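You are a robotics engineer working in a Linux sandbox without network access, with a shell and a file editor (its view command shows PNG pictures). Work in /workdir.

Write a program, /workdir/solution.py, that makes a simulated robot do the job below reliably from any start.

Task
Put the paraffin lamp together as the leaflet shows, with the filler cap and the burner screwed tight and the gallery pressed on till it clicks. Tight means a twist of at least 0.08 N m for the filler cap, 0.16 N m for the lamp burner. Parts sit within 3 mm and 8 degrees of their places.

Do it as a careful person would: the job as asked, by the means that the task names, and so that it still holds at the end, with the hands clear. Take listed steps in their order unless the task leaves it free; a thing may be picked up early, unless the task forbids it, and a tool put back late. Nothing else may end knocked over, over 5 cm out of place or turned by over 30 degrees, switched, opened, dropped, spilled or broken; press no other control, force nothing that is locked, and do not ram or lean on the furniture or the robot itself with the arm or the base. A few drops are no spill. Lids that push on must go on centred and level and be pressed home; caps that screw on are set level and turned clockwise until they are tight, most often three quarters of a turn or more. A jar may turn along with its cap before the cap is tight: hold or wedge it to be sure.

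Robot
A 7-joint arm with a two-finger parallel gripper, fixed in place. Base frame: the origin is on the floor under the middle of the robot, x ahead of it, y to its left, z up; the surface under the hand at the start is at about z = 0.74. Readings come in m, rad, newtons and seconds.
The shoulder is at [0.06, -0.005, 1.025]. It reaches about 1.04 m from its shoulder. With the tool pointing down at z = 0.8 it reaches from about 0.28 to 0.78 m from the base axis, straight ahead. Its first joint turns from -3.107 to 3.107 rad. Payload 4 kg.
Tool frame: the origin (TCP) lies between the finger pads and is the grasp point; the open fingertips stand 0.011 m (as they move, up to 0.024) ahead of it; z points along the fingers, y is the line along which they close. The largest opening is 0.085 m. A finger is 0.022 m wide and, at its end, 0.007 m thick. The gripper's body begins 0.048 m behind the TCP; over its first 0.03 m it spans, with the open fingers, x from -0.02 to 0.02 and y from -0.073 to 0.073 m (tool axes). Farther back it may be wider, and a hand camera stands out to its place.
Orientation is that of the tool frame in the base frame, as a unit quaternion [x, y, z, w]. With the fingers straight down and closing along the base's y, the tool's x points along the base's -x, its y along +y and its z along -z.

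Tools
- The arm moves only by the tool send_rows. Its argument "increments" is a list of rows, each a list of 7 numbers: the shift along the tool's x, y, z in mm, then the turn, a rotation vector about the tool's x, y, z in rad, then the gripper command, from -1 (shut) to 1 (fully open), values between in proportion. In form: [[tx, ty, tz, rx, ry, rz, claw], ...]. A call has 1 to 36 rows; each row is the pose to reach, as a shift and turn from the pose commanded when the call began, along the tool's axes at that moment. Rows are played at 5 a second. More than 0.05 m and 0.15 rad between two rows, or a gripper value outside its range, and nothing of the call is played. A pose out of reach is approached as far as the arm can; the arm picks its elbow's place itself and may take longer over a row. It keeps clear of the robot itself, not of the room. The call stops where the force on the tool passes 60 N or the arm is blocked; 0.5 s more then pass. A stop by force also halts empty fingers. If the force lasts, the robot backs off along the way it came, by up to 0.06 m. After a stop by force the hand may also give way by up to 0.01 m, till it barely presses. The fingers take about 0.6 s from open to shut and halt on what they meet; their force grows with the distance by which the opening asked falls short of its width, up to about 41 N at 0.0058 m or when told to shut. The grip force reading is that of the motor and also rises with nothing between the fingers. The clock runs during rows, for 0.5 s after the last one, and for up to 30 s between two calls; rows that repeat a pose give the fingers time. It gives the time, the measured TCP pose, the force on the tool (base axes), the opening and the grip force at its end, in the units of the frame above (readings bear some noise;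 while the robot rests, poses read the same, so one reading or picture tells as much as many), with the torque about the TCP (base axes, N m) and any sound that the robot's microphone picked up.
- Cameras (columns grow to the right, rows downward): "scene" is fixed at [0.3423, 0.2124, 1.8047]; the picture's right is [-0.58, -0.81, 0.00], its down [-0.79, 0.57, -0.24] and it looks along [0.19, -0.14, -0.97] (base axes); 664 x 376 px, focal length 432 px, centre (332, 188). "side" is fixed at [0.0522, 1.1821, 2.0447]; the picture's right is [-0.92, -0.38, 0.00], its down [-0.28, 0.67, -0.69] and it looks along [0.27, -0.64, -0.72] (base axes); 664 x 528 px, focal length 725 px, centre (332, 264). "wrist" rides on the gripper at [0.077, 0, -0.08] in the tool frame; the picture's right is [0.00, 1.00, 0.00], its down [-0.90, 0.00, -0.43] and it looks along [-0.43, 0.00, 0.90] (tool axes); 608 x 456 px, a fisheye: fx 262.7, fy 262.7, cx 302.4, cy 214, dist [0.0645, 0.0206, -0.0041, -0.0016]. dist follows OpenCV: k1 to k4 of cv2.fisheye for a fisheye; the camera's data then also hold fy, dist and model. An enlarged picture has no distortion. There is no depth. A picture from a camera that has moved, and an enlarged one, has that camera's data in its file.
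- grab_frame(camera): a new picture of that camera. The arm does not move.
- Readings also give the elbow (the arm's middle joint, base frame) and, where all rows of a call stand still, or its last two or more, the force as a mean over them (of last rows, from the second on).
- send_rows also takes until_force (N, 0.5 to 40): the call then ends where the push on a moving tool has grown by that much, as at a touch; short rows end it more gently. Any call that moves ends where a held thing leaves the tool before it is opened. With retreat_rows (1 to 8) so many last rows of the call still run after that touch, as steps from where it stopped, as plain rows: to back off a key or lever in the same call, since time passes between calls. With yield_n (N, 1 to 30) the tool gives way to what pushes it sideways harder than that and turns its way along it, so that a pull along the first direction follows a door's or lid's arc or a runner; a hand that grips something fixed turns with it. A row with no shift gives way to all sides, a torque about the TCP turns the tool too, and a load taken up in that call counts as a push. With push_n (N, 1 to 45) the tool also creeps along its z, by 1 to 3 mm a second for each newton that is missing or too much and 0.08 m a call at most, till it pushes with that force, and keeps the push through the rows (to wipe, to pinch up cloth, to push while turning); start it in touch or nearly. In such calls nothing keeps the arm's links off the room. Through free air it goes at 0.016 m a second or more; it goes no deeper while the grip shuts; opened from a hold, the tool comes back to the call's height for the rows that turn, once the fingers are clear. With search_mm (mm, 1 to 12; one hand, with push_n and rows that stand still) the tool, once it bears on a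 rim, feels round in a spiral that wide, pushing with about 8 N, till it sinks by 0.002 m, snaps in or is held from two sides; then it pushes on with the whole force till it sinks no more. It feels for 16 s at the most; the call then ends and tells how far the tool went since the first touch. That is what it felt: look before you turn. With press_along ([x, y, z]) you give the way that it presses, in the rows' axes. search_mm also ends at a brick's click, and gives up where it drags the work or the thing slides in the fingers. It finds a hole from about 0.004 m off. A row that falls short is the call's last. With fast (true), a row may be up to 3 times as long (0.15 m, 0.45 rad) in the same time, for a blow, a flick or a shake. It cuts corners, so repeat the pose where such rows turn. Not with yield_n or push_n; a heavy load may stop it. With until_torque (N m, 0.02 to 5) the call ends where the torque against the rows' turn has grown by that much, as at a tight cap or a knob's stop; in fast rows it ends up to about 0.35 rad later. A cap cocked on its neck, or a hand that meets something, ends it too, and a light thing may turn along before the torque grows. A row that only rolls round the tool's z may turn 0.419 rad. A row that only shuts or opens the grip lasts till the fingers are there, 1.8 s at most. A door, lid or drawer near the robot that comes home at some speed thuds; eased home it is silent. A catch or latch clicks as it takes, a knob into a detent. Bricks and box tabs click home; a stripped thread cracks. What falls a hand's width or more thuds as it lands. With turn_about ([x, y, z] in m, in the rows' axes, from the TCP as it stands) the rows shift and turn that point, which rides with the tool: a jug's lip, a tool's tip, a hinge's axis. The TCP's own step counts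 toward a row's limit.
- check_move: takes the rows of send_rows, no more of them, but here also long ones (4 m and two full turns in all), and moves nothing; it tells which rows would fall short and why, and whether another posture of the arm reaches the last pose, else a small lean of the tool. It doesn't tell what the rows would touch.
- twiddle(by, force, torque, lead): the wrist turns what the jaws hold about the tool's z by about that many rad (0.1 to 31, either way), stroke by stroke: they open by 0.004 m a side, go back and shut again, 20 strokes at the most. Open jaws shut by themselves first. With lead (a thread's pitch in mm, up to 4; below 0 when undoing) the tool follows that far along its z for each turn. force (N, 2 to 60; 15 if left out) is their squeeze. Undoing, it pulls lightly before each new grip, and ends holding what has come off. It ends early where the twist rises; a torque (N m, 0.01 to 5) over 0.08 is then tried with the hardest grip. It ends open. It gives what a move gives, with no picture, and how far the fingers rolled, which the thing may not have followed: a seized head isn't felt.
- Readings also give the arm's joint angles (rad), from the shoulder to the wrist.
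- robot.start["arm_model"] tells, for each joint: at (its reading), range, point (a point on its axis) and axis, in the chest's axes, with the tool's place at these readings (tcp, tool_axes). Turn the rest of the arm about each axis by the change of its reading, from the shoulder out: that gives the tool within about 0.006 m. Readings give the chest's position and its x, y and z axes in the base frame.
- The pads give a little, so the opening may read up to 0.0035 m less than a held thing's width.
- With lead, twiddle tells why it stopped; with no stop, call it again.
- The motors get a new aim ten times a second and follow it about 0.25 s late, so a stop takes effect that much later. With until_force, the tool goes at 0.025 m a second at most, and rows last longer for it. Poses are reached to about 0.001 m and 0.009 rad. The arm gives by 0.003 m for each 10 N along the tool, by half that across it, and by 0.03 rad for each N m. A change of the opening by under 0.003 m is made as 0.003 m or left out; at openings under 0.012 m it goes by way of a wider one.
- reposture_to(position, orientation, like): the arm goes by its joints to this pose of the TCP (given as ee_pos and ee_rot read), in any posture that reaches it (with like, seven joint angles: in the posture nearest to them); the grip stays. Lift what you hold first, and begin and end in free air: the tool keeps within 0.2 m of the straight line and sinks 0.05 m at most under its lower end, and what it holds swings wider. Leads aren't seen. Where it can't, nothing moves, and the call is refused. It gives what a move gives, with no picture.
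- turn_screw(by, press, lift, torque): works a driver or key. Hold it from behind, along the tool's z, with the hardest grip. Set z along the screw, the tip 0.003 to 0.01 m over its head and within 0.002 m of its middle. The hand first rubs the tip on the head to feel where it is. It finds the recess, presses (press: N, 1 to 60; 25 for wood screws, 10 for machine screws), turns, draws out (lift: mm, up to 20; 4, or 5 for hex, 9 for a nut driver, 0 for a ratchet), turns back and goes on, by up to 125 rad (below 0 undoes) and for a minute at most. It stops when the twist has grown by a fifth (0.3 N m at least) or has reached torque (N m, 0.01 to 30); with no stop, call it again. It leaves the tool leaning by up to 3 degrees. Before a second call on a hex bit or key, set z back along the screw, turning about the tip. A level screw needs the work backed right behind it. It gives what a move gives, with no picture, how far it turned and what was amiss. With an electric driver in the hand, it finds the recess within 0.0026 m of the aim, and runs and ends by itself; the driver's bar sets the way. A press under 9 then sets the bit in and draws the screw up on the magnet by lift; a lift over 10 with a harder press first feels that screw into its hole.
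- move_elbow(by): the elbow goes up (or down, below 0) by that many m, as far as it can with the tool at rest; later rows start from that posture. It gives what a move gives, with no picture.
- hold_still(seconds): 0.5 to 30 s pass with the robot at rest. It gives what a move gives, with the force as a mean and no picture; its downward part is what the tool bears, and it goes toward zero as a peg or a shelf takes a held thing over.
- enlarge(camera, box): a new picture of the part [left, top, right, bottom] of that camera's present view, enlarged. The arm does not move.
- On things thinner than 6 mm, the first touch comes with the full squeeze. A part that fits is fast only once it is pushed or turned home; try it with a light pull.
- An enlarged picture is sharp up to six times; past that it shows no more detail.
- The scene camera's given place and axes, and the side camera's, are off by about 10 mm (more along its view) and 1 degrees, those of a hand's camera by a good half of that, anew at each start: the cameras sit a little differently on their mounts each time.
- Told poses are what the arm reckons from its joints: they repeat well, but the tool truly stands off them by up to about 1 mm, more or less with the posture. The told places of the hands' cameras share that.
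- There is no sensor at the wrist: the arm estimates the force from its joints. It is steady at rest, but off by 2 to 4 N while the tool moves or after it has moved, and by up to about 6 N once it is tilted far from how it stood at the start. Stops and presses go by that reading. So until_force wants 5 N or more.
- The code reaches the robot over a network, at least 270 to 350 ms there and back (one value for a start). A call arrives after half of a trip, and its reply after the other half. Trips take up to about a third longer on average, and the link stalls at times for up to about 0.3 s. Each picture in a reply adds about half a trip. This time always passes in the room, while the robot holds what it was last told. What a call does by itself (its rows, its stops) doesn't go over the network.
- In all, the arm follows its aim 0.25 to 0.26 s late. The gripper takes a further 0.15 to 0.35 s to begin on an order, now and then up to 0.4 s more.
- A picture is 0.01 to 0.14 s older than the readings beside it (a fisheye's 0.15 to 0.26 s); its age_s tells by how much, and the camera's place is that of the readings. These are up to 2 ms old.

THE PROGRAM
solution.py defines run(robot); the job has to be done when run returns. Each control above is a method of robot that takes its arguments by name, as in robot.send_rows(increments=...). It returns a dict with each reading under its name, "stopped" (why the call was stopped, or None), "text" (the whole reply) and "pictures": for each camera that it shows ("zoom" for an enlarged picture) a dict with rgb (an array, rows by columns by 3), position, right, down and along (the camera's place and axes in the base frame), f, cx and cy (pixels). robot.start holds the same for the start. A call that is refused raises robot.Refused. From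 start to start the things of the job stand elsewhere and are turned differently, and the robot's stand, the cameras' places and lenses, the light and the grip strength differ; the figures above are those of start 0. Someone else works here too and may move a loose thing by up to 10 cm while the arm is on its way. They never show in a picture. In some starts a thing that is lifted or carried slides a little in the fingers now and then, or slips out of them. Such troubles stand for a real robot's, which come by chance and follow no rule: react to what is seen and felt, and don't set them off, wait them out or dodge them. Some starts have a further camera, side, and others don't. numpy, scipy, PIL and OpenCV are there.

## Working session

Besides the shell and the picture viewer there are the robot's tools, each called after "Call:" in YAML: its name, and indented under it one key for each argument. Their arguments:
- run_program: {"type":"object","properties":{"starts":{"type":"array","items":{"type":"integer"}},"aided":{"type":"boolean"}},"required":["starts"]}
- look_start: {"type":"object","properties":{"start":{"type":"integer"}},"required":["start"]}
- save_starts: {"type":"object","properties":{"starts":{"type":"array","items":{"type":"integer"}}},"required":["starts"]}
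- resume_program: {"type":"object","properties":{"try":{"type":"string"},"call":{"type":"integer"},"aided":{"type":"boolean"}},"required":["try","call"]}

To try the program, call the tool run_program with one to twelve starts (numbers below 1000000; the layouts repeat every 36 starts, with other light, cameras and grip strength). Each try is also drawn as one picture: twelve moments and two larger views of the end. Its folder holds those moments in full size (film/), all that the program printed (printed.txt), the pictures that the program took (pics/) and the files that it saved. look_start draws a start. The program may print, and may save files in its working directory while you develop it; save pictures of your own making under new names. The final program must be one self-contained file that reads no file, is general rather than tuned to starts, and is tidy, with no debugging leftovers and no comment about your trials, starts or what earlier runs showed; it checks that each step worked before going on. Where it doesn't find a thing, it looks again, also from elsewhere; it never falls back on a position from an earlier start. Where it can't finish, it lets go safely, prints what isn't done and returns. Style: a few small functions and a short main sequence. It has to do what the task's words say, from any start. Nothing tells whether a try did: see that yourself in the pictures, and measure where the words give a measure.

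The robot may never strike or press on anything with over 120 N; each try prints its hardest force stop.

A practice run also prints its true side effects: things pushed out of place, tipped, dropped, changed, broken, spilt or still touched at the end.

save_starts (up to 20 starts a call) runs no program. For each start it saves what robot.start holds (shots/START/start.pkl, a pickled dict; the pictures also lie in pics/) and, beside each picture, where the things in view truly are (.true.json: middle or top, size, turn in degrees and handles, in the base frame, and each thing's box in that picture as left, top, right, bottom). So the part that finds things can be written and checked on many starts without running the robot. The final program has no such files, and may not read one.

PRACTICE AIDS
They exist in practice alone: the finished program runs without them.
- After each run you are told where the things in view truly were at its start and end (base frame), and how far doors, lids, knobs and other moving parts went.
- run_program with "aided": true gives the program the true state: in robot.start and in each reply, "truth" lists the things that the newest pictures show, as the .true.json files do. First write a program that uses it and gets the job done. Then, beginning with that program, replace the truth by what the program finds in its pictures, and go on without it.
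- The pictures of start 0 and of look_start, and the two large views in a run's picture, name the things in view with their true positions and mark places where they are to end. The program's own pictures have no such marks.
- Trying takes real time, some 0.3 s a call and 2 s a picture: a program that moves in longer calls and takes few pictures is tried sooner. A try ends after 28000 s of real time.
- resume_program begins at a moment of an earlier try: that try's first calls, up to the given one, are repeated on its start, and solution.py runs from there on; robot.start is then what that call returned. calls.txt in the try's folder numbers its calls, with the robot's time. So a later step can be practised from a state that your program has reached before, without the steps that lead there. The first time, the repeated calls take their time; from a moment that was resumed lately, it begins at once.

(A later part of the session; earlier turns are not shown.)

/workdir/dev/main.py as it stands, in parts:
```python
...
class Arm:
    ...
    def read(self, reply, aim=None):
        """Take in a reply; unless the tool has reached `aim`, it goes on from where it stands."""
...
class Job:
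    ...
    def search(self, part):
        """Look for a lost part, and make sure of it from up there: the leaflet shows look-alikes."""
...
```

```bash
cd /workdir && grep -h CONFIRM runs/081*/log.txt | sed 's/ *CONFIRM //; s/\[[^]]*\]//; s/|.*//' | awk '{s=$NF; $NF=""; a[$0]=a[$0]" "s} END{for(k in a) print k":"a[k]}' | cut -c1-260; sed -n '/== smoke/,$p' runs/081_start60040/log.txt | grep -vE '   move|  spot' | head -24 | cut -c1-200; echo; sed -n '/== lamp burner/,$p' runs/081_start206/log.txt | grep -vE '   move|  spot' | head -50 | cut -c1-200
```

```text
white lamp shade : 0.99 0.95 0.97 0.86 0.94
filler cap : 0.78 0.91 0.88 0.9 0.91 0.86
smoke cap : 0.93 0.96 0.99 0.93 0.94 0.98 0.61 0.94 0.97 1.0 1.0 1.0 1.0 1.0 1.0 1.0 0.95 1.0 1.0 0.94 1.0 1.0 0.94 0.99 0.94 0.98 0.97 0.93 0.97 0.99 1.0 1.0 1.0 1.0 1.0 1.0 1.0 1.0 1.0 1.0
glass chimney : 0.64 0.67 0.67 0.64 0.68
lamp burner : 0.91 0.95 0.4 0.45 0.38 0.43 0.48 0.47 0.38 0.85 0.84 0.93 0.87 0.88
flame spreader : 1.0 0.93 1.0 1.0 1.0
shade ring : 0.96 0.95 0.96 0.94 0.93
wick sleeve : 0.99 0.9 0.92 0.95 0.93 0.96
chimney gallery : 0.98 0.91 0.96 0.97 0.97
== smoke cap 1473.3 208.08
   jaws 57.0 57.1 0.1 [0.1, 0.8, -2.3]
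  CONFIRM smoke cap [752.81  48.68 742.22] 0.94 | true [0.752, 0.049, 0.759] foot 0.744 yaw -90.0 tilt 0
  over [751.77  48.04 743.02] 1.0 | true [0.752, 0.049, 0.759] foot 0.744 yaw -90.0 tilt 0
  pose 0.0 0.1 gap 124.65
   jaws 57.0 57.1 0.1 [1.7, -0.4, 0.1]
  hover [751.83  48.22 742.74] 0.91
  last [751.72  48.09 742.74] 0.91 y 0.37 | true [0.752, 0.049, 0.759] foot 0.744 yaw -90.0 tilt 0
   jaws 0.0 0.0 25.7 [-0.3, -1.3, 9.8]
  NOGRASP [3.16 0.8  8.52] 0.0
   jaws 57.0 57.5 0.1 [0.6, -0.9, -0.6]
  CONFIRM smoke cap [757.3   51.43 743.32] 0.98 | true [0.756, 0.051, 0.759] foot 0.744 yaw -87.0 tilt 0
  over [756.13  50.77 743.14] 1.0 | true [0.756, 0.051, 0.759] foot 0.744 yaw -87.0 tilt 0
  pose 0.0 0.1 gap 129.61
   jaws 57.0 57.5 0.0 [0.1, -0.9, -0.2]
  hover [756.15  50.55 743.2 ] 0.91
  last [756.52  50.42 743.2 ] 0.91 y 0.3 | true [0.756, 0.051, 0.759] foot 0.744 yaw -87.0 tilt 0
   jaws 0.0 0.0 26.5 [0.6, -0.5, 5.9]
  NOGRASP [2.76 0.48 8.36] 0.0
   jaws 57.0 56.7 0.1 [-0.2, -0.2, -2.1]
  CONFIRM smoke cap [760.71  51.59 744.87] 0.97 | true [0.76, 0.051, 0.759] foot 0.744 yaw -86.0 tilt 0
  over [759.75  50.89 743.11] 1.0 | true [0.76, 0.051, 0.759] foot 0.744 yaw -86.0 tilt 0
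  pose -0.8 0.1 gap 126.08
   jaws 57.0 56.7 0.0 [1.0, -0.3, 0.2]

== lamp burner 565.1 98.25
   jaws 44.0 44.0 0.0 [-0.2, 2.4, 0.0]
  CONFIRM lamp burner [615.77 200.96 742.48] 0.95 | true [0.615, 0.205, 0.769] foot 0.744 yaw -88.0 tilt 0
  over [614.86 199.52 744.  ] 0.89 | true [0.615, 0.205, 0.769] foot 0.744 yaw -88.0 tilt 0
  pose 0.0 0.0 gap 48.63
   jaws 44.0 44.0 0.0 [-0.2, 2.0, -0.5]
  hover [614.91 199.27 744.18] 0.87
  last [615.14 199.21 744.18] 0.85 y -0.1 | true [0.615, 0.205, 0.769] foot 0.744 yaw -88.0 tilt 0
   jaws 0.0 29.2 35.2 [0.8, 3.5, 3.0]
  FAULT slide 10.4
  HEARD ['heard: thud']
  LOST 0.0
   jaws 44.0 44.4 0.0 [0.4, 1.8, 0.9]
  CONFIRM lamp burner [ 789.4  -269.23  738.89] 0.4 | true [0.402, -0.004, 0.763] foot 0.723 yaw -67.0 tilt 90
   jaws 44.0 44.4 0.1 [0.1, 0.2, 1.9]
  CONFIRM lamp burner [ 790.53 -277.51  742.63] 0.45 | true [0.402, -0.004, 0.763] foot 0.723 yaw -67.0 tilt 90
   jaws 44.0 44.4 0.0 [0.0, 2.1, -0.1]
  CONFIRM lamp burner [ 783.8  -271.4   746.85] 0.38 | true [0.402, -0.004, 0.763] foot 0.723 yaw -67.0 tilt 90
   jaws 44.0 44.4 0.0 [0.9, 3.3, 2.5]
  CONFIRM lamp burner [689.05 200.4  738.85] 0.43 | true [0.402, -0.004, 0.763] foot 0.723 yaw -67.0 tilt 90
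   jaws 44.0 44.4 0.1 [1.4, 3.0, -0.1]
  CONFIRM lamp burner [ 792.09 -270.4   738.86] 0.48 | true [0.402, -0.004, 0.763] foot 0.723 yaw -67.0 tilt 90
   jaws 44.0 44.4 0.2 [0.1, 2.8, 0.9]
  CONFIRM lamp burner [ 789.79 -277.    746.84] 0.47 | true [0.402, -0.004, 0.763] foot 0.723 yaw -67.0 tilt 90
   jaws 44.0 44.4 0.0 [2.4, 2.1, 2.4]
  CONFIRM lamp burner [ 785.19 -268.49  744.91] 0.38 | true [0.402, -0.004, 0.763] foot 0.723 yaw -67.0 tilt 90
   jaws 85.0 85.2 0.0 [1.1, 1.6, 0.0]
END 1323.7 297.2
```

```bash
cd /workdir && for r in runs/081*; do echo $r; grep -E '^==|FAULT|SLIPS|  hold|BLOCKED|LOST|UNSEATED|NOGRASP|PUTBACK' $r/log.txt | python3 -c "
import sys,re,numpy as np
o=''
for l in sys.stdin:
    k=l.split()[0]
    if k=='==': o+='\n  '+l.split()[-3]+':'
    elif k=='hold':
        d=np.array(re.search(r' d \[(.*?)\]',l).group(1).split(),float); sc=re.search(r'\] ([\d.]+) w',l).group(1)
        o+=' h%.1f/%s'%(np.linalg.norm(d),sc)
    elif k=='FAULT': o+=' F'+l.split()[-1]
    elif k=='SLIPS': o+=' S'+l.split()[-1]
    else: o+=' '+k
print(o[1:])" | cut -c1-200; done
```

```text
runs/081_start1021
  cap: F4.8 h6.4/0.84 h0.7/0.84
  sleeve: F15.6 h15.4/0.95 h0.1/0.88
  burner: F10.4 h10.1/0.84 h0.3/0.86
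  spreader: F8.45 h8.3/0.83 h0.9/0.78
  ring: F4.2 h4.2/0.88 h0.0/0.87
  gallery: F10.4 h10.0/0.89 h0.0/0.9
  chimney: F19.5 h19.7/0.68 h0.2/0.85
  shade: F4.4 h5.7/0.98 h0.7/0.96
  cap: NOGRASP NOGRASP NOGRASP NOGRASP NOGRASP NOGRASP NOGRASP NOGRASP
runs/081_start206
  cap: F4.8 h5.4/0.84 h0.2/0.79
  sleeve: F15.6 h15.5/0.93 h0.0/0.87
  burner: F10.4 LOST
runs/081_start36033
  cap: F4.8 h5.1/0.89 h0.4/0.85
  sleeve: F15.6 h14.2/0.95 h1.6/0.88
  burner: NOGRASP F10.4 h10.1/0.86 h0.1/0.88
  spreader: F8.45 h8.6/0.79 h0.1/0.84
  ring: F4.2 h4.1/0.86 h0.1/0.84
  gallery: F10.4 h10.3/0.89 h0.0/0.87
  chimney: F19.5 h20.3/0.81 h0.1/0.95
  shade: F4.4 h4.5/0.96 h0.1/0.98
  cap: NOGRASP NOGRASP NOGRASP NOGRASP NOGRASP NOGRASP NOGRASP NOGRASP
runs/081_start60038
  cap: F4.8 h4.8/0.82 h0.3/0.75
  sleeve: F15.6 h15.6/0.96 h0.2/0.86
  burner: F10.4 h10.5/0.87 h0.1/0.87
  spreader: F8.45 h8.6/0.75 h0.5/0.7
  ring: F4.2 h4.3/0.86 h0.0/0.85
  gallery: F10.4 h10.8/0.86 h0.0/0.89
  chimney: F19.5 h19.4/0.67 h0.4/0.87
  shade: F4.4 h4.1/0.96 h0.2/0.96
  cap: NOGRASP NOGRASP NOGRASP NOGRASP NOGRASP NOGRASP NOGRASP NOGRASP
runs/081_start60040
  cap: F4.8 h5.0/0.84 h0.1/0.79
  sleeve: F15.6 h15.4/0.95 h0.1/0.85
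  burner: F10.4 h10.4/0.86 h0.4/0.87
  spreader: F8.45 h8.0/0.83 h0.8/0.79
  ring: F4.2 h4.2/0.89 h0.1/0.87
  gallery: F10.4 h10.8/0.89 h0.1/0.9
  chimney: F19.5 S0.65 h19.4/0.65 h0.2/0.76
  shade: F4.4 h4.0/0.99 h0.1/0.94
  cap: NOGRASP NOGRASP NOGRASP NOGRASP NOGRASP NOGRASP NOGRASP NOGRASP
runs/081_start60042
  cap: F4.8 h5.1/0.77 h0.1/0.84
  sleeve: F15.6 h14.6/0.94 h0.3/0.86
  burner: F10.4 h10.1/0.84 h0.0/0.83
  spreader: F8.45 h8.7/0.8 h0.4/0.8
  ring: F4.2 h4.6/0.85 h0.0/0.85
  gallery: F10.4 h9.9/0.88 h0.1/0.86
  chimney: F19.5 h19.5/0.74 h0.1/0.95
  shade: F4.4 h4.4/0.98 h0.5/0.96
  cap: NOGRASP NOGRASP NOGRASP NOGRASP NOGRASP NOGRASP NOGRASP NOGRASP
```

```bash
cd /workdir && ls dev | head -80 && ls runs | tail -20 && grep '  lamp' runs/081_start1021/log.txt | head -40
```

```text
base0.py
cal0.py
cal1.py
cal2.py
cal3.py
calres.pkl
calres.py
caltest.py
cov.py
det1.py
e1.py
e2.py
e3.py
e4.py
ends.py
exp_press.py
exp_tw.py
extra.py
faults.py
faults2.py
final10.py
final11.py
final12.py
final7.py
final8.py
final9.py
fing.py
fspot.py
glass.py
glass2.py
h21.py
h39.py
h39b.py
h39c.py
h41.py
h41b.py
h47.py
h47b.py
h47c.py
holdsc.py
hreg.py
hreg2.py
kin.py
l3.py
lib.py
lowers.py
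m2.npy
main.py
main1.py
main10.py
main11.py
main12.py
main2.py
main3.py
main4.py
main5.py
main6.py
main7.py
main8.py
main9.py
margins.py
mont.py
neck.py
obs.pkl
off.py
offs.py
probe.py
probe2.py
probe3.py
prof.py
prof2.py
res47.py
retry.py
rolls.py
rz.py
s1.py
s2.py
s3.py
scores.py
shp.py
070_start60044
070_start60045
070_start60046
070_start60047
071_start60047
072_start60047
073_start60047
074_start60047
075_start60047
076_start60047
077_start60047
078_start60047
079_start60047
080_start60047
081_start1021
081_start206
081_start36033
081_start60038
081_start60040
081_start60042
  lamp [-0.03 -0.32  0.  ] 0.99 | true [0.68, -0.057, 0.804] foot 0.74 yaw -112.0 tilt 0
  lamp [-0.65  0.33  0.  ] 0.96 | true [0.68, -0.057, 0.804] foot 0.74 yaw -113.0 tilt 0
  lamp [0.08 0.06 0.  ] 0.96 | true [0.68, -0.057, 0.804] foot 0.74 yaw -113.0 tilt 0
  lamp [ 0.9  -0.29  0.  ] 0.91 | true [0.681, -0.057, 0.804] foot 0.74 yaw -112.0 tilt 0
  lamp [0.   0.07 0.  ] 0.88 | true [0.681, -0.057, 0.804] foot 0.74 yaw -112.0 tilt 0
  lamp [-0.31  0.19  0.  ] 0.89 | true [0.681, -0.057, 0.804] foot 0.74 yaw -112.0 tilt 0
  lamp [0.61 0.05 0.  ] 0.93 | true [0.681, -0.057, 0.804] foot 0.74 yaw -112.0 tilt 0
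  lamp [-0.11  0.3   0.  ] 0.86 | true [0.681, -0.057, 0.804] foot 0.74 yaw -112.0 tilt 0
```

```bash
cd /workdir && grep -v '#DBG' dev/main.py > solution.py && cp dev/main.py dev/main13.py && cp solution.py dev/final13.py && wc solution.py && python3 -c "import ast;ast.parse(open('solution.py').read())" && sed -n 1,420p solution.py
```

```text
  808  5300 40813 solution.py
"""Assemble the paraffin lamp, guided by the wrist camera.

Every part is a solid of revolution, so its pose is found by laying its rims and silhouette over
the edges in a picture. Part sizes are in mm, everything else in m and rad.
"""
from contextlib import suppress
from dataclasses import dataclass, field
from itertools import cycle, product

import cv2
import numpy as np
from scipy.optimize import least_squares, minimize
from scipy.spatial.transform import Rotation

MM = 1e-3
UP = np.array([0, 0, 1.0])
TABLE = 0.74
SHOULDER = np.array([0.06, 0, 1.025])
WRIST_REACH, WRIST_TO_TCP = 0.695, 0.31
OPEN = 0.085
LENS = np.array([0.077, 0, -0.08])
LENS_AXES = np.array([[0, 1, 0], [-0.902, 0, -0.432], [-0.432, 0, 0.902]])
PLAIN, SURE, LIKELY = 0.65, 0.5, 0.35  # shares of a part's outline that a picture has to show
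PITCH = 2.5  # of both threads, mm
BRISK, GENTLE = 0.04, 0.0025  # lengths of a row; a brisk pull on a part that sits on the lamp drags the lamp along
TURNS = np.arange(-2.4, 2.41, 0.2)  # the hand's yaws, counted from the line out from the shoulder
# Rows of places to view the table from: distance from the shoulder, lean, yaws.
SURVEY = [(0.37, 0.1, (-0.75, -0.25, 0.25, 0.75)), (0.50, 0.25, (0.8, 0.4, 0, -0.4, -0.8)), (0.68, 0.55, (-0.68, -0.34, 0, 0.34, 0.68))]


@dataclass(eq=False)
class Part:
    name: str
    profile: list  # corners (radius, height) of its section
    marks: list  # rims (radius, height) that show from above
    width: float = 0  # where it is gripped
    depth: float = 0  # how far below its top the fingertips go
    seat: float = 0  # height of its foot in the finished lamp
    loose: float = 0  # how much higher it rests before it is screwed or pressed home
    torque: float = 0  # least twist, N m
    lean: float = 0  # least lean of the hand, rad

    def __post_init__(self):
        self.profile = np.array(self.profile, float)
        self.radius, self.height = self.profile.max(0) * MM
        self.width, self.depth, self.seat, self.loose = np.array([self.width, self.depth, self.seat, self.loose]) * MM
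        section = cv2.fillPoly(np.zeros((1400, 800), np.uint8), [np.int32(self.profile * 10 + [0, 10])], 1)
        self.section = cv2.erode(section, np.ones((5, 5)))


FOUNT = Part("fount", [(0, 0), (60, 0), (69.8, 43), (69.6, 67.5), (61.3, 73), (61.3, 75.7), (16.7, 76), (16.8, 87.3), (15.8, 88), (13.5, 88), (13.5, 76), (6.9, 76), (6.9, 127.8), (5.8, 129), (3.9, 129), (3.9, 90), (0, 90)], [(61.3, 72), (69.6, 64)])
NECK = Part("filler neck", [(4.9, 76), (7.25, 76), (7.25, 84.8), (6.25, 86), (4.9, 86)], [])
CAP = Part("filler cap", [(0, 0), (11.8, 0), (11.7, 12.2), (9.5, 13.8), (5.5, 14.7), (0, 15)], [(11.8, 9)], 24, 12, 77, 4.5, 0.08)
WICK = Part("wick sleeve", [(7.6, 0), (11.4, 0), (11.4, 30), (11.2, 30), (11.2, 53.8), (10, 55), (7.6, 55)], [(7.6, 55), (11.3, 54)], 23, 24, 76)
BURNER = Part("lamp burner", [(17, 0), (21.4, 0), (21.4, 16.3), (26.1, 16.3), (26, 28.2), (15, 28.2), (15, 48.8), (14, 50), (12.1, 50), (12.1, 12), (17, 12)], [(12.1, 50), (15, 49), (26, 29)], 30, 16, 76.5, 5.8, 0.16)
SPREADER = Part("flame spreader", [(0, 0), (2.3, 0), (2.5, 17), (7, 17), (7.2, 34.2), (9.9, 34.2), (9.9, 36.1), (0, 36.1)], [(9.9, 39.8)], 20, 13, 110.5)
RING = Part("shade ring", [(15.6, 0), (56, 0), (56.7, 11), (54.4, 11), (53.4, 9.8), (53.2, 3.7), (46.7, 3.7), (46.7, 0), (21.8, 0), (21.8, 11.8), (15.6, 11.8)], [(15.6, 12), (21.8, 12), (56.7, 11), (46.7, 3.7)], 43.6, 10.5, 105)
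GALLERY = Part("chimney gallery", [(15.8, 0), (25.9, 0), (25.9, 20), (23.9, 20), (22.1, 18.1), (22.1, 5), (15.5, 5)], [(25.9, 20), (15.5, 5), (22.5, 19)], 52, 16, 116.5, 1.6)
CHIMNEY = Part("glass chimney", [(19, 0), (21, 0), (21, 22), (25.5, 38), (25.5, 47), (18, 68), (18, 130), (15.8, 130), (15.8, 68), (23, 47), (23, 38), (19, 22)], [(18, 130), (15.8, 130)], 36, 30, 121.5)
SHADE = Part("white lamp shade", [(49, 0), (52, 0), (56.5, 28), (49.5, 50), (28.8, 75), (28.8, 85.5), (25.5, 85.8), (26, 73.2), (47, 49), (53.5, 28)], [(25.6, 85.5), (56.5, 28)], 57, 11, 108, lean=0.8)
SMOKE = Part("smoke cap", [(0, 0), (14, 0), (14, 9.4), (19.8, 9.4), (19.8, 21.9), (21.6, 21.9), (21.9, 22.8), (17, 26.5), (9, 29), (0, 30)], [(21.9, 22.8)], 43, 22, 243)
PARTS = [CAP, WICK, BURNER, SPREADER, RING, GALLERY, CHIMNEY, SHADE, SMOKE]  # in the leaflet's order


# ---------------------------------------------------------------- geometry

def unit(v):
    return v / np.linalg.norm(v, axis=-1, keepdims=True)


def heading(yaw):
    return np.array([np.cos(yaw), np.sin(yaw), 0])


def azimuth(p, origin=SHOULDER):
    return np.arctan2(p[1] - origin[1], p[0] - origin[0])


def level(p, z):
    return np.r_[p[:2], z]


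def apart(p, q):
    return np.linalg.norm((p - q)[..., :2], axis=-1)


def tool_axes(yaw, lean, bank=0):
    """Fingers down and the camera toward `yaw`, then tipped that way by `lean` and sideways by `bank`."""
    return Rotation.from_euler("xyz", [bank, -lean, yaw]).as_matrix() * [1, -1, -1]


def fingertip(width):
    """How far the fingertips stand ahead of the TCP at this opening."""
    return np.sqrt(0.0568 ** 2 - (width / 2 - 0.00544) ** 2) - 0.03203


@dataclass(eq=False)
class Body:
    """A part in a pose: the middle of its foot, and axes whose z runs up through it."""
    part: Part
    foot: np.ndarray
    axes: np.ndarray = field(default_factory=lambda: np.eye(3))

    @property
    def top(self):
        return self.foot + self.axes[:, 2] * self.part.height

    def moved(self, shift, turn=np.eye(3)):
        return Body(self.part, shift + turn @ self.foot, turn @ self.axes)

    def hull(self, margin):
        rims = [(r * MM + margin) * heading(a) + UP * z * MM for r, z in self.part.profile for a in np.arange(12) * np.pi / 6]
        return self.foot + np.array(rims) @ self.axes.T

    def contains(self, points):
        x, y, z = np.moveaxis(np.float32((points - self.foot) @ self.axes * 1e4), -1, 0)
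        return cv2.remap(self.part.section, np.hypot(x, y), z + 10, cv2.INTER_NEAREST) > 0

    def edges(self, eye):
        """Short strokes (pairs of points) along the sharp rims and the silhouette, seen from `eye`."""
        x, y, height = (eye - self.foot) @ self.axes / MM
        distance, corners = np.hypot(x, y), self.part.profile
        sides = np.roll(corners, -1, 0) - corners
        normals = unit(sides[:, ::-1] * [1, -1])
        spacing, strokes = 0.7 + corners.max() / 60, []
        for (r, z), side, before, after in zip(corners, sides, np.roll(normals, 1, 0), normals):
            a = np.linspace(0, 2 * np.pi, int(2 * np.pi * r / spacing), endpoint=False)
            first, second = (n[0] * (distance * np.cos(a) - r) + n[1] * (height - z) > 0 for n in (before, after))
            strokes += [[(r, z, t), (r, z, t + 0.01)] for t in a[(first != second) | first & (before @ after < 0.8)]]
            graze = (r - after[1] * (height - z) / after[0]) / distance if after[0] > 0.01 else 1
            if abs(graze) < 1:
                along = np.arange(0.3, np.hypot(*side), spacing) / np.hypot(*side)
                strokes += [[(*((r, z) + t * side), way * np.arccos(graze)) for t in (u, u + 0.01)] for u in along for way in (-1, 1)]
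        r, z, a = np.moveaxis(np.array(strokes), -1, 0)
        a = a + np.arctan2(y, x)
        return self.foot + np.stack([r * np.cos(a), r * np.sin(a), z], -1) @ self.axes.T * MM


# ---------------------------------------------------------------- vision

def edge_field(rgb, blur):
    """Edge strength, as a vector at twice the edge's angle so that its polarity drops out."""
    img = cv2.GaussianBlur(rgb.astype(np.float32), (0, 0), blur)
    gx, gy = cv2.Sobel(img, -1, 1, 0) / 8, cv2.Sobel(img, -1, 0, 1) / 8
    xx, yy, xy = (gx * gx).sum(2), (gy * gy).sum(2), (gx * gy).sum(2)
    return np.dstack([xx - yy, 2 * xy]) / (xx + yy + 1)[..., None] ** 0.75


def sample(img, pixels):
    return cv2.remap(img, np.float32(pixels), None, cv2.INTER_LINEAR)


class View:
    """A wrist picture, with the hand's pose and opening when it was taken."""

    def __init__(self, picture, arm):
        self.picture, self.p, self.R, self.width = picture, arm.p, arm.R, arm.width
        self.pose = arm.p, arm.yaw, arm.lean
        self.size = np.array(picture["rgb"].shape[1::-1])
        self.edges = edge_field(picture["rgb"], 1.0)
        self.correct(arm.trim)

    def correct(self, trim):
        self.eye = self.p + self.R @ (LENS + trim[:3])
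        self.axes = Rotation.from_rotvec(trim[3:]).as_matrix() @ LENS_AXES @ self.R.T

    def pixels(self, points):
        d, lens = (points - self.eye) @ self.axes.T, self.picture
        if "dist" in lens:
            r = np.hypot(d[..., 0], d[..., 1]) + 1e-9
            t = np.arctan2(r, d[..., 2])
            scale = t * np.polyval([*lens["dist"][::-1], 1], t * t) / r
        else:
            scale = 1 / np.maximum(d[..., 2], MM)
        return d[..., :2] * scale[..., None] * lens["f"] + [lens["cx"], lens["cy"]]

    def in_hand(self, points):
        x, y, z = np.moveaxis((points - self.p) @ self.R, -1, 0)
        y, z = abs(y) - self.width / 2, z - fingertip(self.width)
        finger = (abs(x) < 0.0115) & (z < MM) & (y > -0.3 * MM) & (y < 0.009 - z / 3)
        return finger | (abs(x) < 0.02) & (z < -0.042) & (y < 0.04) & ((y > -0.01) | (z < -0.062))

    def outline(self, bodies, others=()):
        """The strokes of `bodies` that nothing hides, and their directions in the picture."""
        strokes = np.concatenate([body.edges(self.eye) for body in bodies])
        rays = self.eye - strokes[:, :1]
        rays = strokes[:, :1] + unit(rays) * np.arange(0.6 * MM, np.linalg.norm(rays, axis=2).min(), 0.8 * MM)[:, None]
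        hidden = np.any([self.in_hand(rays)] + [body.contains(rays) for body in [*bodies, *others]], (0, 2))
        pixels = self.pixels(strokes)
        shown = ~hidden & (pixels[:, 0] > 0).all(1) & (pixels[:, 0] < self.size).all(1)
        a, b = unit(pixels[shown, 1] - pixels[shown, 0]).T
        return strokes[shown, 0], np.stack([b * b - a * a, -2 * a * b], 1)

    def rim_map(self, rims, grid, cell):
        """For each grid point, how well level circles (radius, height) about it lie on edges."""
        total = 0
        for r, z in rims:
            e = edge_field(sample(self.picture["rgb"], self.pixels(grid + UP * z * MM)), 0.7)
            n = int(r * MM / cell) + 2
            y, x = np.mgrid[-n:n + 1, -n:n + 1]
            ring, a = np.maximum(0, 1 - abs(np.hypot(x, y) - r * MM / cell)), 2 * np.arctan2(y, x)
            total += (cv2.filter2D(e[..., 0], -1, ring * np.cos(a)) + cv2.filter2D(e[..., 1], -1, ring * np.sin(a))) / ring.sum()
        return total / len(rims)


def match(views, bodies, reach, others=(), step=0.9, play=np.inf):
    """Shift and tilt `bodies` as one till their outline lies on the pictures' edges.

    `reach` is how far to search along the first body's x, y and z (mm) and about its x and y
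    (degrees); 0 keeps that fixed. A change as large as `play` (same units) halves a pose's merit.
    Gives the first body's new pose and the share of the outline seen.
    """
    body = bodies[0]
    lever = max(body.part.height, body.part.radius)
    scale = np.r_[1, 1, 1, [np.radians(lever / MM)] * 2]
    reach, play = reach * scale, play * scale
    free, limit = np.eye(5)[reach > 0], np.maximum(reach[reach > 0] + 1, 3)
    outlines = [(view, *view.outline(bodies, others)) for view in views]
    outlines = [o for o in outlines if len(o[1]) > 20]
    if not outlines:
        return body, 0

    def motion(x):
        x = x @ free * MM
        turn = Rotation.from_rotvec(x[:, 3:] / lever @ body.axes.T[:2]).as_matrix()
        return body.top + x[:, :3] @ body.axes.T - turn @ body.top, turn

    def support(x, fields, count, most=np.inf):
        (shift, turn), total = motion(x), 0
        for (view, points, ways), edges in zip(outlines, fields):
            some = np.s_[::1 + len(points) // count]
            pixels = view.pixels(points[some] @ turn.transpose(0, 2, 1) + shift[:, None])
            total += (sample(edges, pixels) * ways[some]).sum(2).clip(-most, most).mean(1)
        return total / len(outlines)

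    def merit(x, fields, count):
        return support(x, fields, count) / (1 + ((x @ free / play) ** 2).sum(1))

    def polish(x):
        simplex = np.vstack([x, x + 0.3 * np.eye(len(x))])
        return minimize(lambda x: -merit(x[None], sharp, 900)[0], x, method="Nelder-Mead", bounds=np.c_[-limit, limit], options=dict(initial_simplex=simplex, xatol=0.02, fatol=0.002))

    sharp = [view.edges for view, *_ in outlines]
    soft = [cv2.GaussianBlur(v.edges, (0, 0), 0.4 * step * MM * v.picture["f"] / np.linalg.norm(body.top - v.eye)) for v, *_ in outlines]
    grid = np.array(list(product(*[np.arange(-(r // step), r // step + 1) * step for r in reach[reach > 0]])))
    scores = np.concatenate([merit(batch, soft, 200) for batch in np.array_split(grid, 1 + len(grid) // 1000)])
    best = min((polish(x) for x in (grid[scores.argmax()], 0 * grid[0])), key=lambda result: result.fun)
    shift, turn = motion(best.x[None])
    return body.moved(shift[0], turn[0]), support(best.x[None], sharp, 900, 3)[0] / 3


def reconcile(views, founts):
    """Correct the camera's mount so that all views agree on where the fount stands.

    Gives that trim (a shift and a turn), the fount and the largest disagreement that is left.
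    """
    collar = UP * 0.085
    rays = [view.axes @ (fount.foot + collar - view.eye) for view, fount in zip(views, founts)]

    def gaps(x):
        for view in views:
            view.correct(x[:6])
        return np.ravel([view.eye + ray @ view.axes - collar - x[6:] for view, ray in zip(views, rays)])

    x = least_squares(lambda x: np.r_[gaps(x) / (0.3 * MM), x[:3] / 0.006, x[3:6] / 0.012], np.r_[np.zeros(6), founts[0].foot], x_scale=0.01, loss="soft_l1").x
    return x[:6], Body(FOUNT, x[6:]), abs(gaps(x)).max()


def table_map(views, rims, grid, cell):
    """Rim support over the whole table, each view counting where it looks steeply down."""
    total = weights = 0
    for view in views:
        coarse = grid[::4, ::4] + UP * rims[0][1] * MM
        u, v = np.moveaxis(view.pixels(coarse), -1, 0)
        weight = np.exp(-(apart(coarse, view.eye) / 0.25) ** 2) * (12 < v) * (v < 262) * (abs(u - 304) < 270)
        weight = cv2.resize(weight, grid.shape[1::-1])
        weight *= weight > 0.15
        x, y, w, h = cv2.boundingRect(np.uint8(weight > 0))
        box, score = np.s_[max(0, y - 50):y + h + 50, max(0, x - 50):x + w + 50], np.zeros_like(weight)
        score[box] = view.rim_map(rims, grid[box], cell)
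        total, weights = total + weight * score, weights + weight
    return total / (weights + 0.3)


def facing(views, body):
    """The views, those first that have `body` well in front of the fingers."""
    return sorted(views, key=lambda view: np.linalg.norm(view.pixels(body.top) - (304, 150)))


def spot(views, part, table, taken):
    """The likeliest place where `part` stands, away from the `taken` (centre, radius) circles."""
    cell = 1.4 * MM
    x, y = np.meshgrid(np.arange(0.26, 1.04, cell), np.arange(-0.7, 0.7, cell))
    grid = np.dstack([x, y, 0 * x + table + 3 * MM])
    score, found = table_map(views, part.marks, grid, cell), []
    for centre, radius in taken:
        score[apart(grid, centre) < radius] = 0
    for _ in range(12 if part is CHIMNEY else 4):
        body = Body(part, grid.reshape(-1, 3)[score.argmax()])
        match_, seen = match(facing(views, body)[:3], [body], (2, 2, 3, 0, 0))
        found.append((match_, seen + score.max() / 6))
        score[apart(grid, body.foot) < 0.015] = 0
    return max(found, key=lambda f: f[1])[0]


def find_spoke(view, ring):
    """The heading of one of the shade ring's three spokes."""
    angles = np.arange(180) * np.pi / 90
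    circles = np.array([[r * MM * heading(a) for a in angles] for r in range(30, 44, 2)])
    colours = sample(view.picture["rgb"], view.pixels(ring.foot + circles + UP * 0.004)).mean(0)
    return np.angle(((colours - np.median(colours, 0)) ** 2).sum(1) @ np.exp(3j * angles)) / 3


# ---------------------------------------------------------------- arm

def overreach(p, yaw, lean):
    return np.linalg.norm(p - WRIST_TO_TCP * tool_axes(yaw, lean)[:, 2] - SHOULDER) - WRIST_REACH


def within_reach(p, yaw, lean):
    while overreach(p, yaw, lean) > 0.015:
        p = p - 0.005 * heading(azimuth(p))
    return p


def opening(part):
    return part.width + 0.014


def grasp_point(body, yaw, lean):
    part, R = body.part, tool_axes(yaw, lean)
    edge = 0.0077 * min(1, lean / 0.8)
    return body.top + UP * ((0.011 - edge) * np.sin(lean) - part.depth) + edge * R[:, 0] - fingertip(part.width) * R[:, 2]


def slips(hold):
    """Poses that a held part may take as it slides down between the pads and swings about them."""
    grip = hold.part.depth * hold.axes[:, 2]
    pads = hold.top - 0.8 * grip
    swings = Rotation.from_euler("y", [[-0.28], [0], [0.28]]).as_matrix()
    return [hold.moved(-pads - share * grip).moved(pads, swing) for share in (0, 0.7) for swing in swings]


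def clearance(p, R, width, bodies):
    """The least gap between the hand, taken as a set of balls, and the bodies, taken as posts."""
    half, tip = width / 2 / MM, fingertip(width) / MM
    fingers = [(0, s * y, z, r) for s in (-1, 1) for y, z, r in ((half + 2, tip - 12, 12), (half + 18, tip - 50, 16), (half / 2 + 32, -55, 20))]
    balls = np.array(fingers + [(0, 0, -70, 24), (0, 0, -110, 45), (0, 0, -170, 50), (0, 0, -240, 50), (82, 0, -92, 24), (55, 0, -150, 45), (-48, 0, -120, 24)]) * MM
    centres = p + balls[:, :3] @ R.T
    posts = [(b.foot + b.axes[:, 2] * z * MM, r * MM) for b in bodies for r, z in b.part.profile]
    return min((np.hypot(np.maximum(0, apart(centres, top) - r), np.maximum(0, centres[:, 2] - top[2])) - balls[:, 3]).min() for top, r in posts)


def choose_pose(body, leans, others, turns=TURNS):
    """The yaw and lean for holding `body` that keep clear of the `others` and within reach."""
    def merit(pose):
        p = grasp_point(body, *pose)
        gap = clearance(p, tool_axes(*pose), opening(body.part), others)
        strain = max(0, overreach(p, *pose), overreach(p + UP * 0.05, *pose))
        return min(gap, 0.02) / 0.01 - strain / 0.004 - 0.2 * abs(pose[0] - azimuth(body.foot)) - pose[1]

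    return max(product(azimuth(body.foot) + np.array(turns), leans), key=merit)


class Arm:
    """Moves and pictures in the base frame. Rows count from the commanded pose, kept in `aim`."""

    def __init__(self, robot):
        self.robot, self.claw, self.trim = robot, 1.0, np.zeros(6)
        self.read(robot.start)

    def read(self, reply, aim=None):
        """Take in a reply; unless the tool has reached `aim`, it goes on from where it stands."""
        self.p, self.R = np.array(reply["ee_pos"]), Rotation.from_quat(reply["ee_rot"]).as_matrix()
        self.width, self.squeeze, self.stopped = reply["grip_width"], reply["finger_force"], reply["stopped"]
        if aim and not self.stopped:
            shift, turn = self.p - aim[0], Rotation.from_matrix(aim[1].T @ self.R).as_rotvec()
            if np.linalg.norm(shift) < 4 * MM and np.linalg.norm(turn) < 0.05:
                self.aim = aim[0] + 0.1 * shift, aim[1] @ Rotation.from_rotvec(0.1 * turn).as_matrix()
                return reply
        self.bank, tip, yaw = Rotation.from_matrix(self.R * [1, -1, -1]).as_euler("xyz")
        self.yaw, self.lean = azimuth(self.p) + (yaw - azimuth(self.p) + np.pi) % (2 * np.pi) - np.pi, -tip
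        self.aim = self.p, self.R
        return reply

    def move(self, p, yaw=None, lean=None, step=BRISK, **how):
        """Go straight to a pose; false if the robot stopped on the way."""
        goal = np.r_[p, self.yaw if yaw is None else yaw, self.lean if lean is None else lean, 0]
        for _ in range(6):
            (origin, axes), rows = self.aim, []
            start = np.r_[origin, self.yaw, self.lean, self.bank]
            count = int(np.ceil(max(1, np.linalg.norm((goal - start)[:3]) / step, np.linalg.norm((goal - start)[3:]) / 0.12)))
            for pose in np.linspace(start, goal, count + 1)[1:25]:
                turn = Rotation.from_matrix(axes.T @ tool_axes(*pose[3:])).as_rotvec()
                rows.append([*(axes.T @ (pose[:3] - origin) / MM).tolist(), *turn.tolist(), self.claw])
            self.yaw, self.lean, self.bank = pose[3:]
            self.read(self.robot.send_rows(increments=rows, **how), (pose[:3], tool_axes(*pose[3:])))
            if self.stopped or len(rows) == count:
                break
        return not self.stopped

    def approach(self, p):
        """Move till something is touched; a stop is tried once more, as the force reading is noisy."""
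        return self.move(p, until_force=10) or self.move(p, until_force=10)

    def rise(self, z):
        for _ in range(3):
            if self.p[2] < z - 0.004:
                self.move(within_reach(level(self.aim[0], z), self.yaw, self.lean))

    def stroke(self, steps, **how):
        """Play rows that only advance (mm) and roll along the fingers."""
        rows = [[0, 0, advance, 0, 0, roll, self.claw] for advance, roll in steps]
        return self.read(self.robot.send_rows(increments=rows, **how), None if how else self.aim)

    def jaws(self, width):
        self.claw = float(np.clip(2 * width / OPEN - 1, -1, 1))
        self.stroke([(0, 0)])

    def twiddle(self, angle):
```

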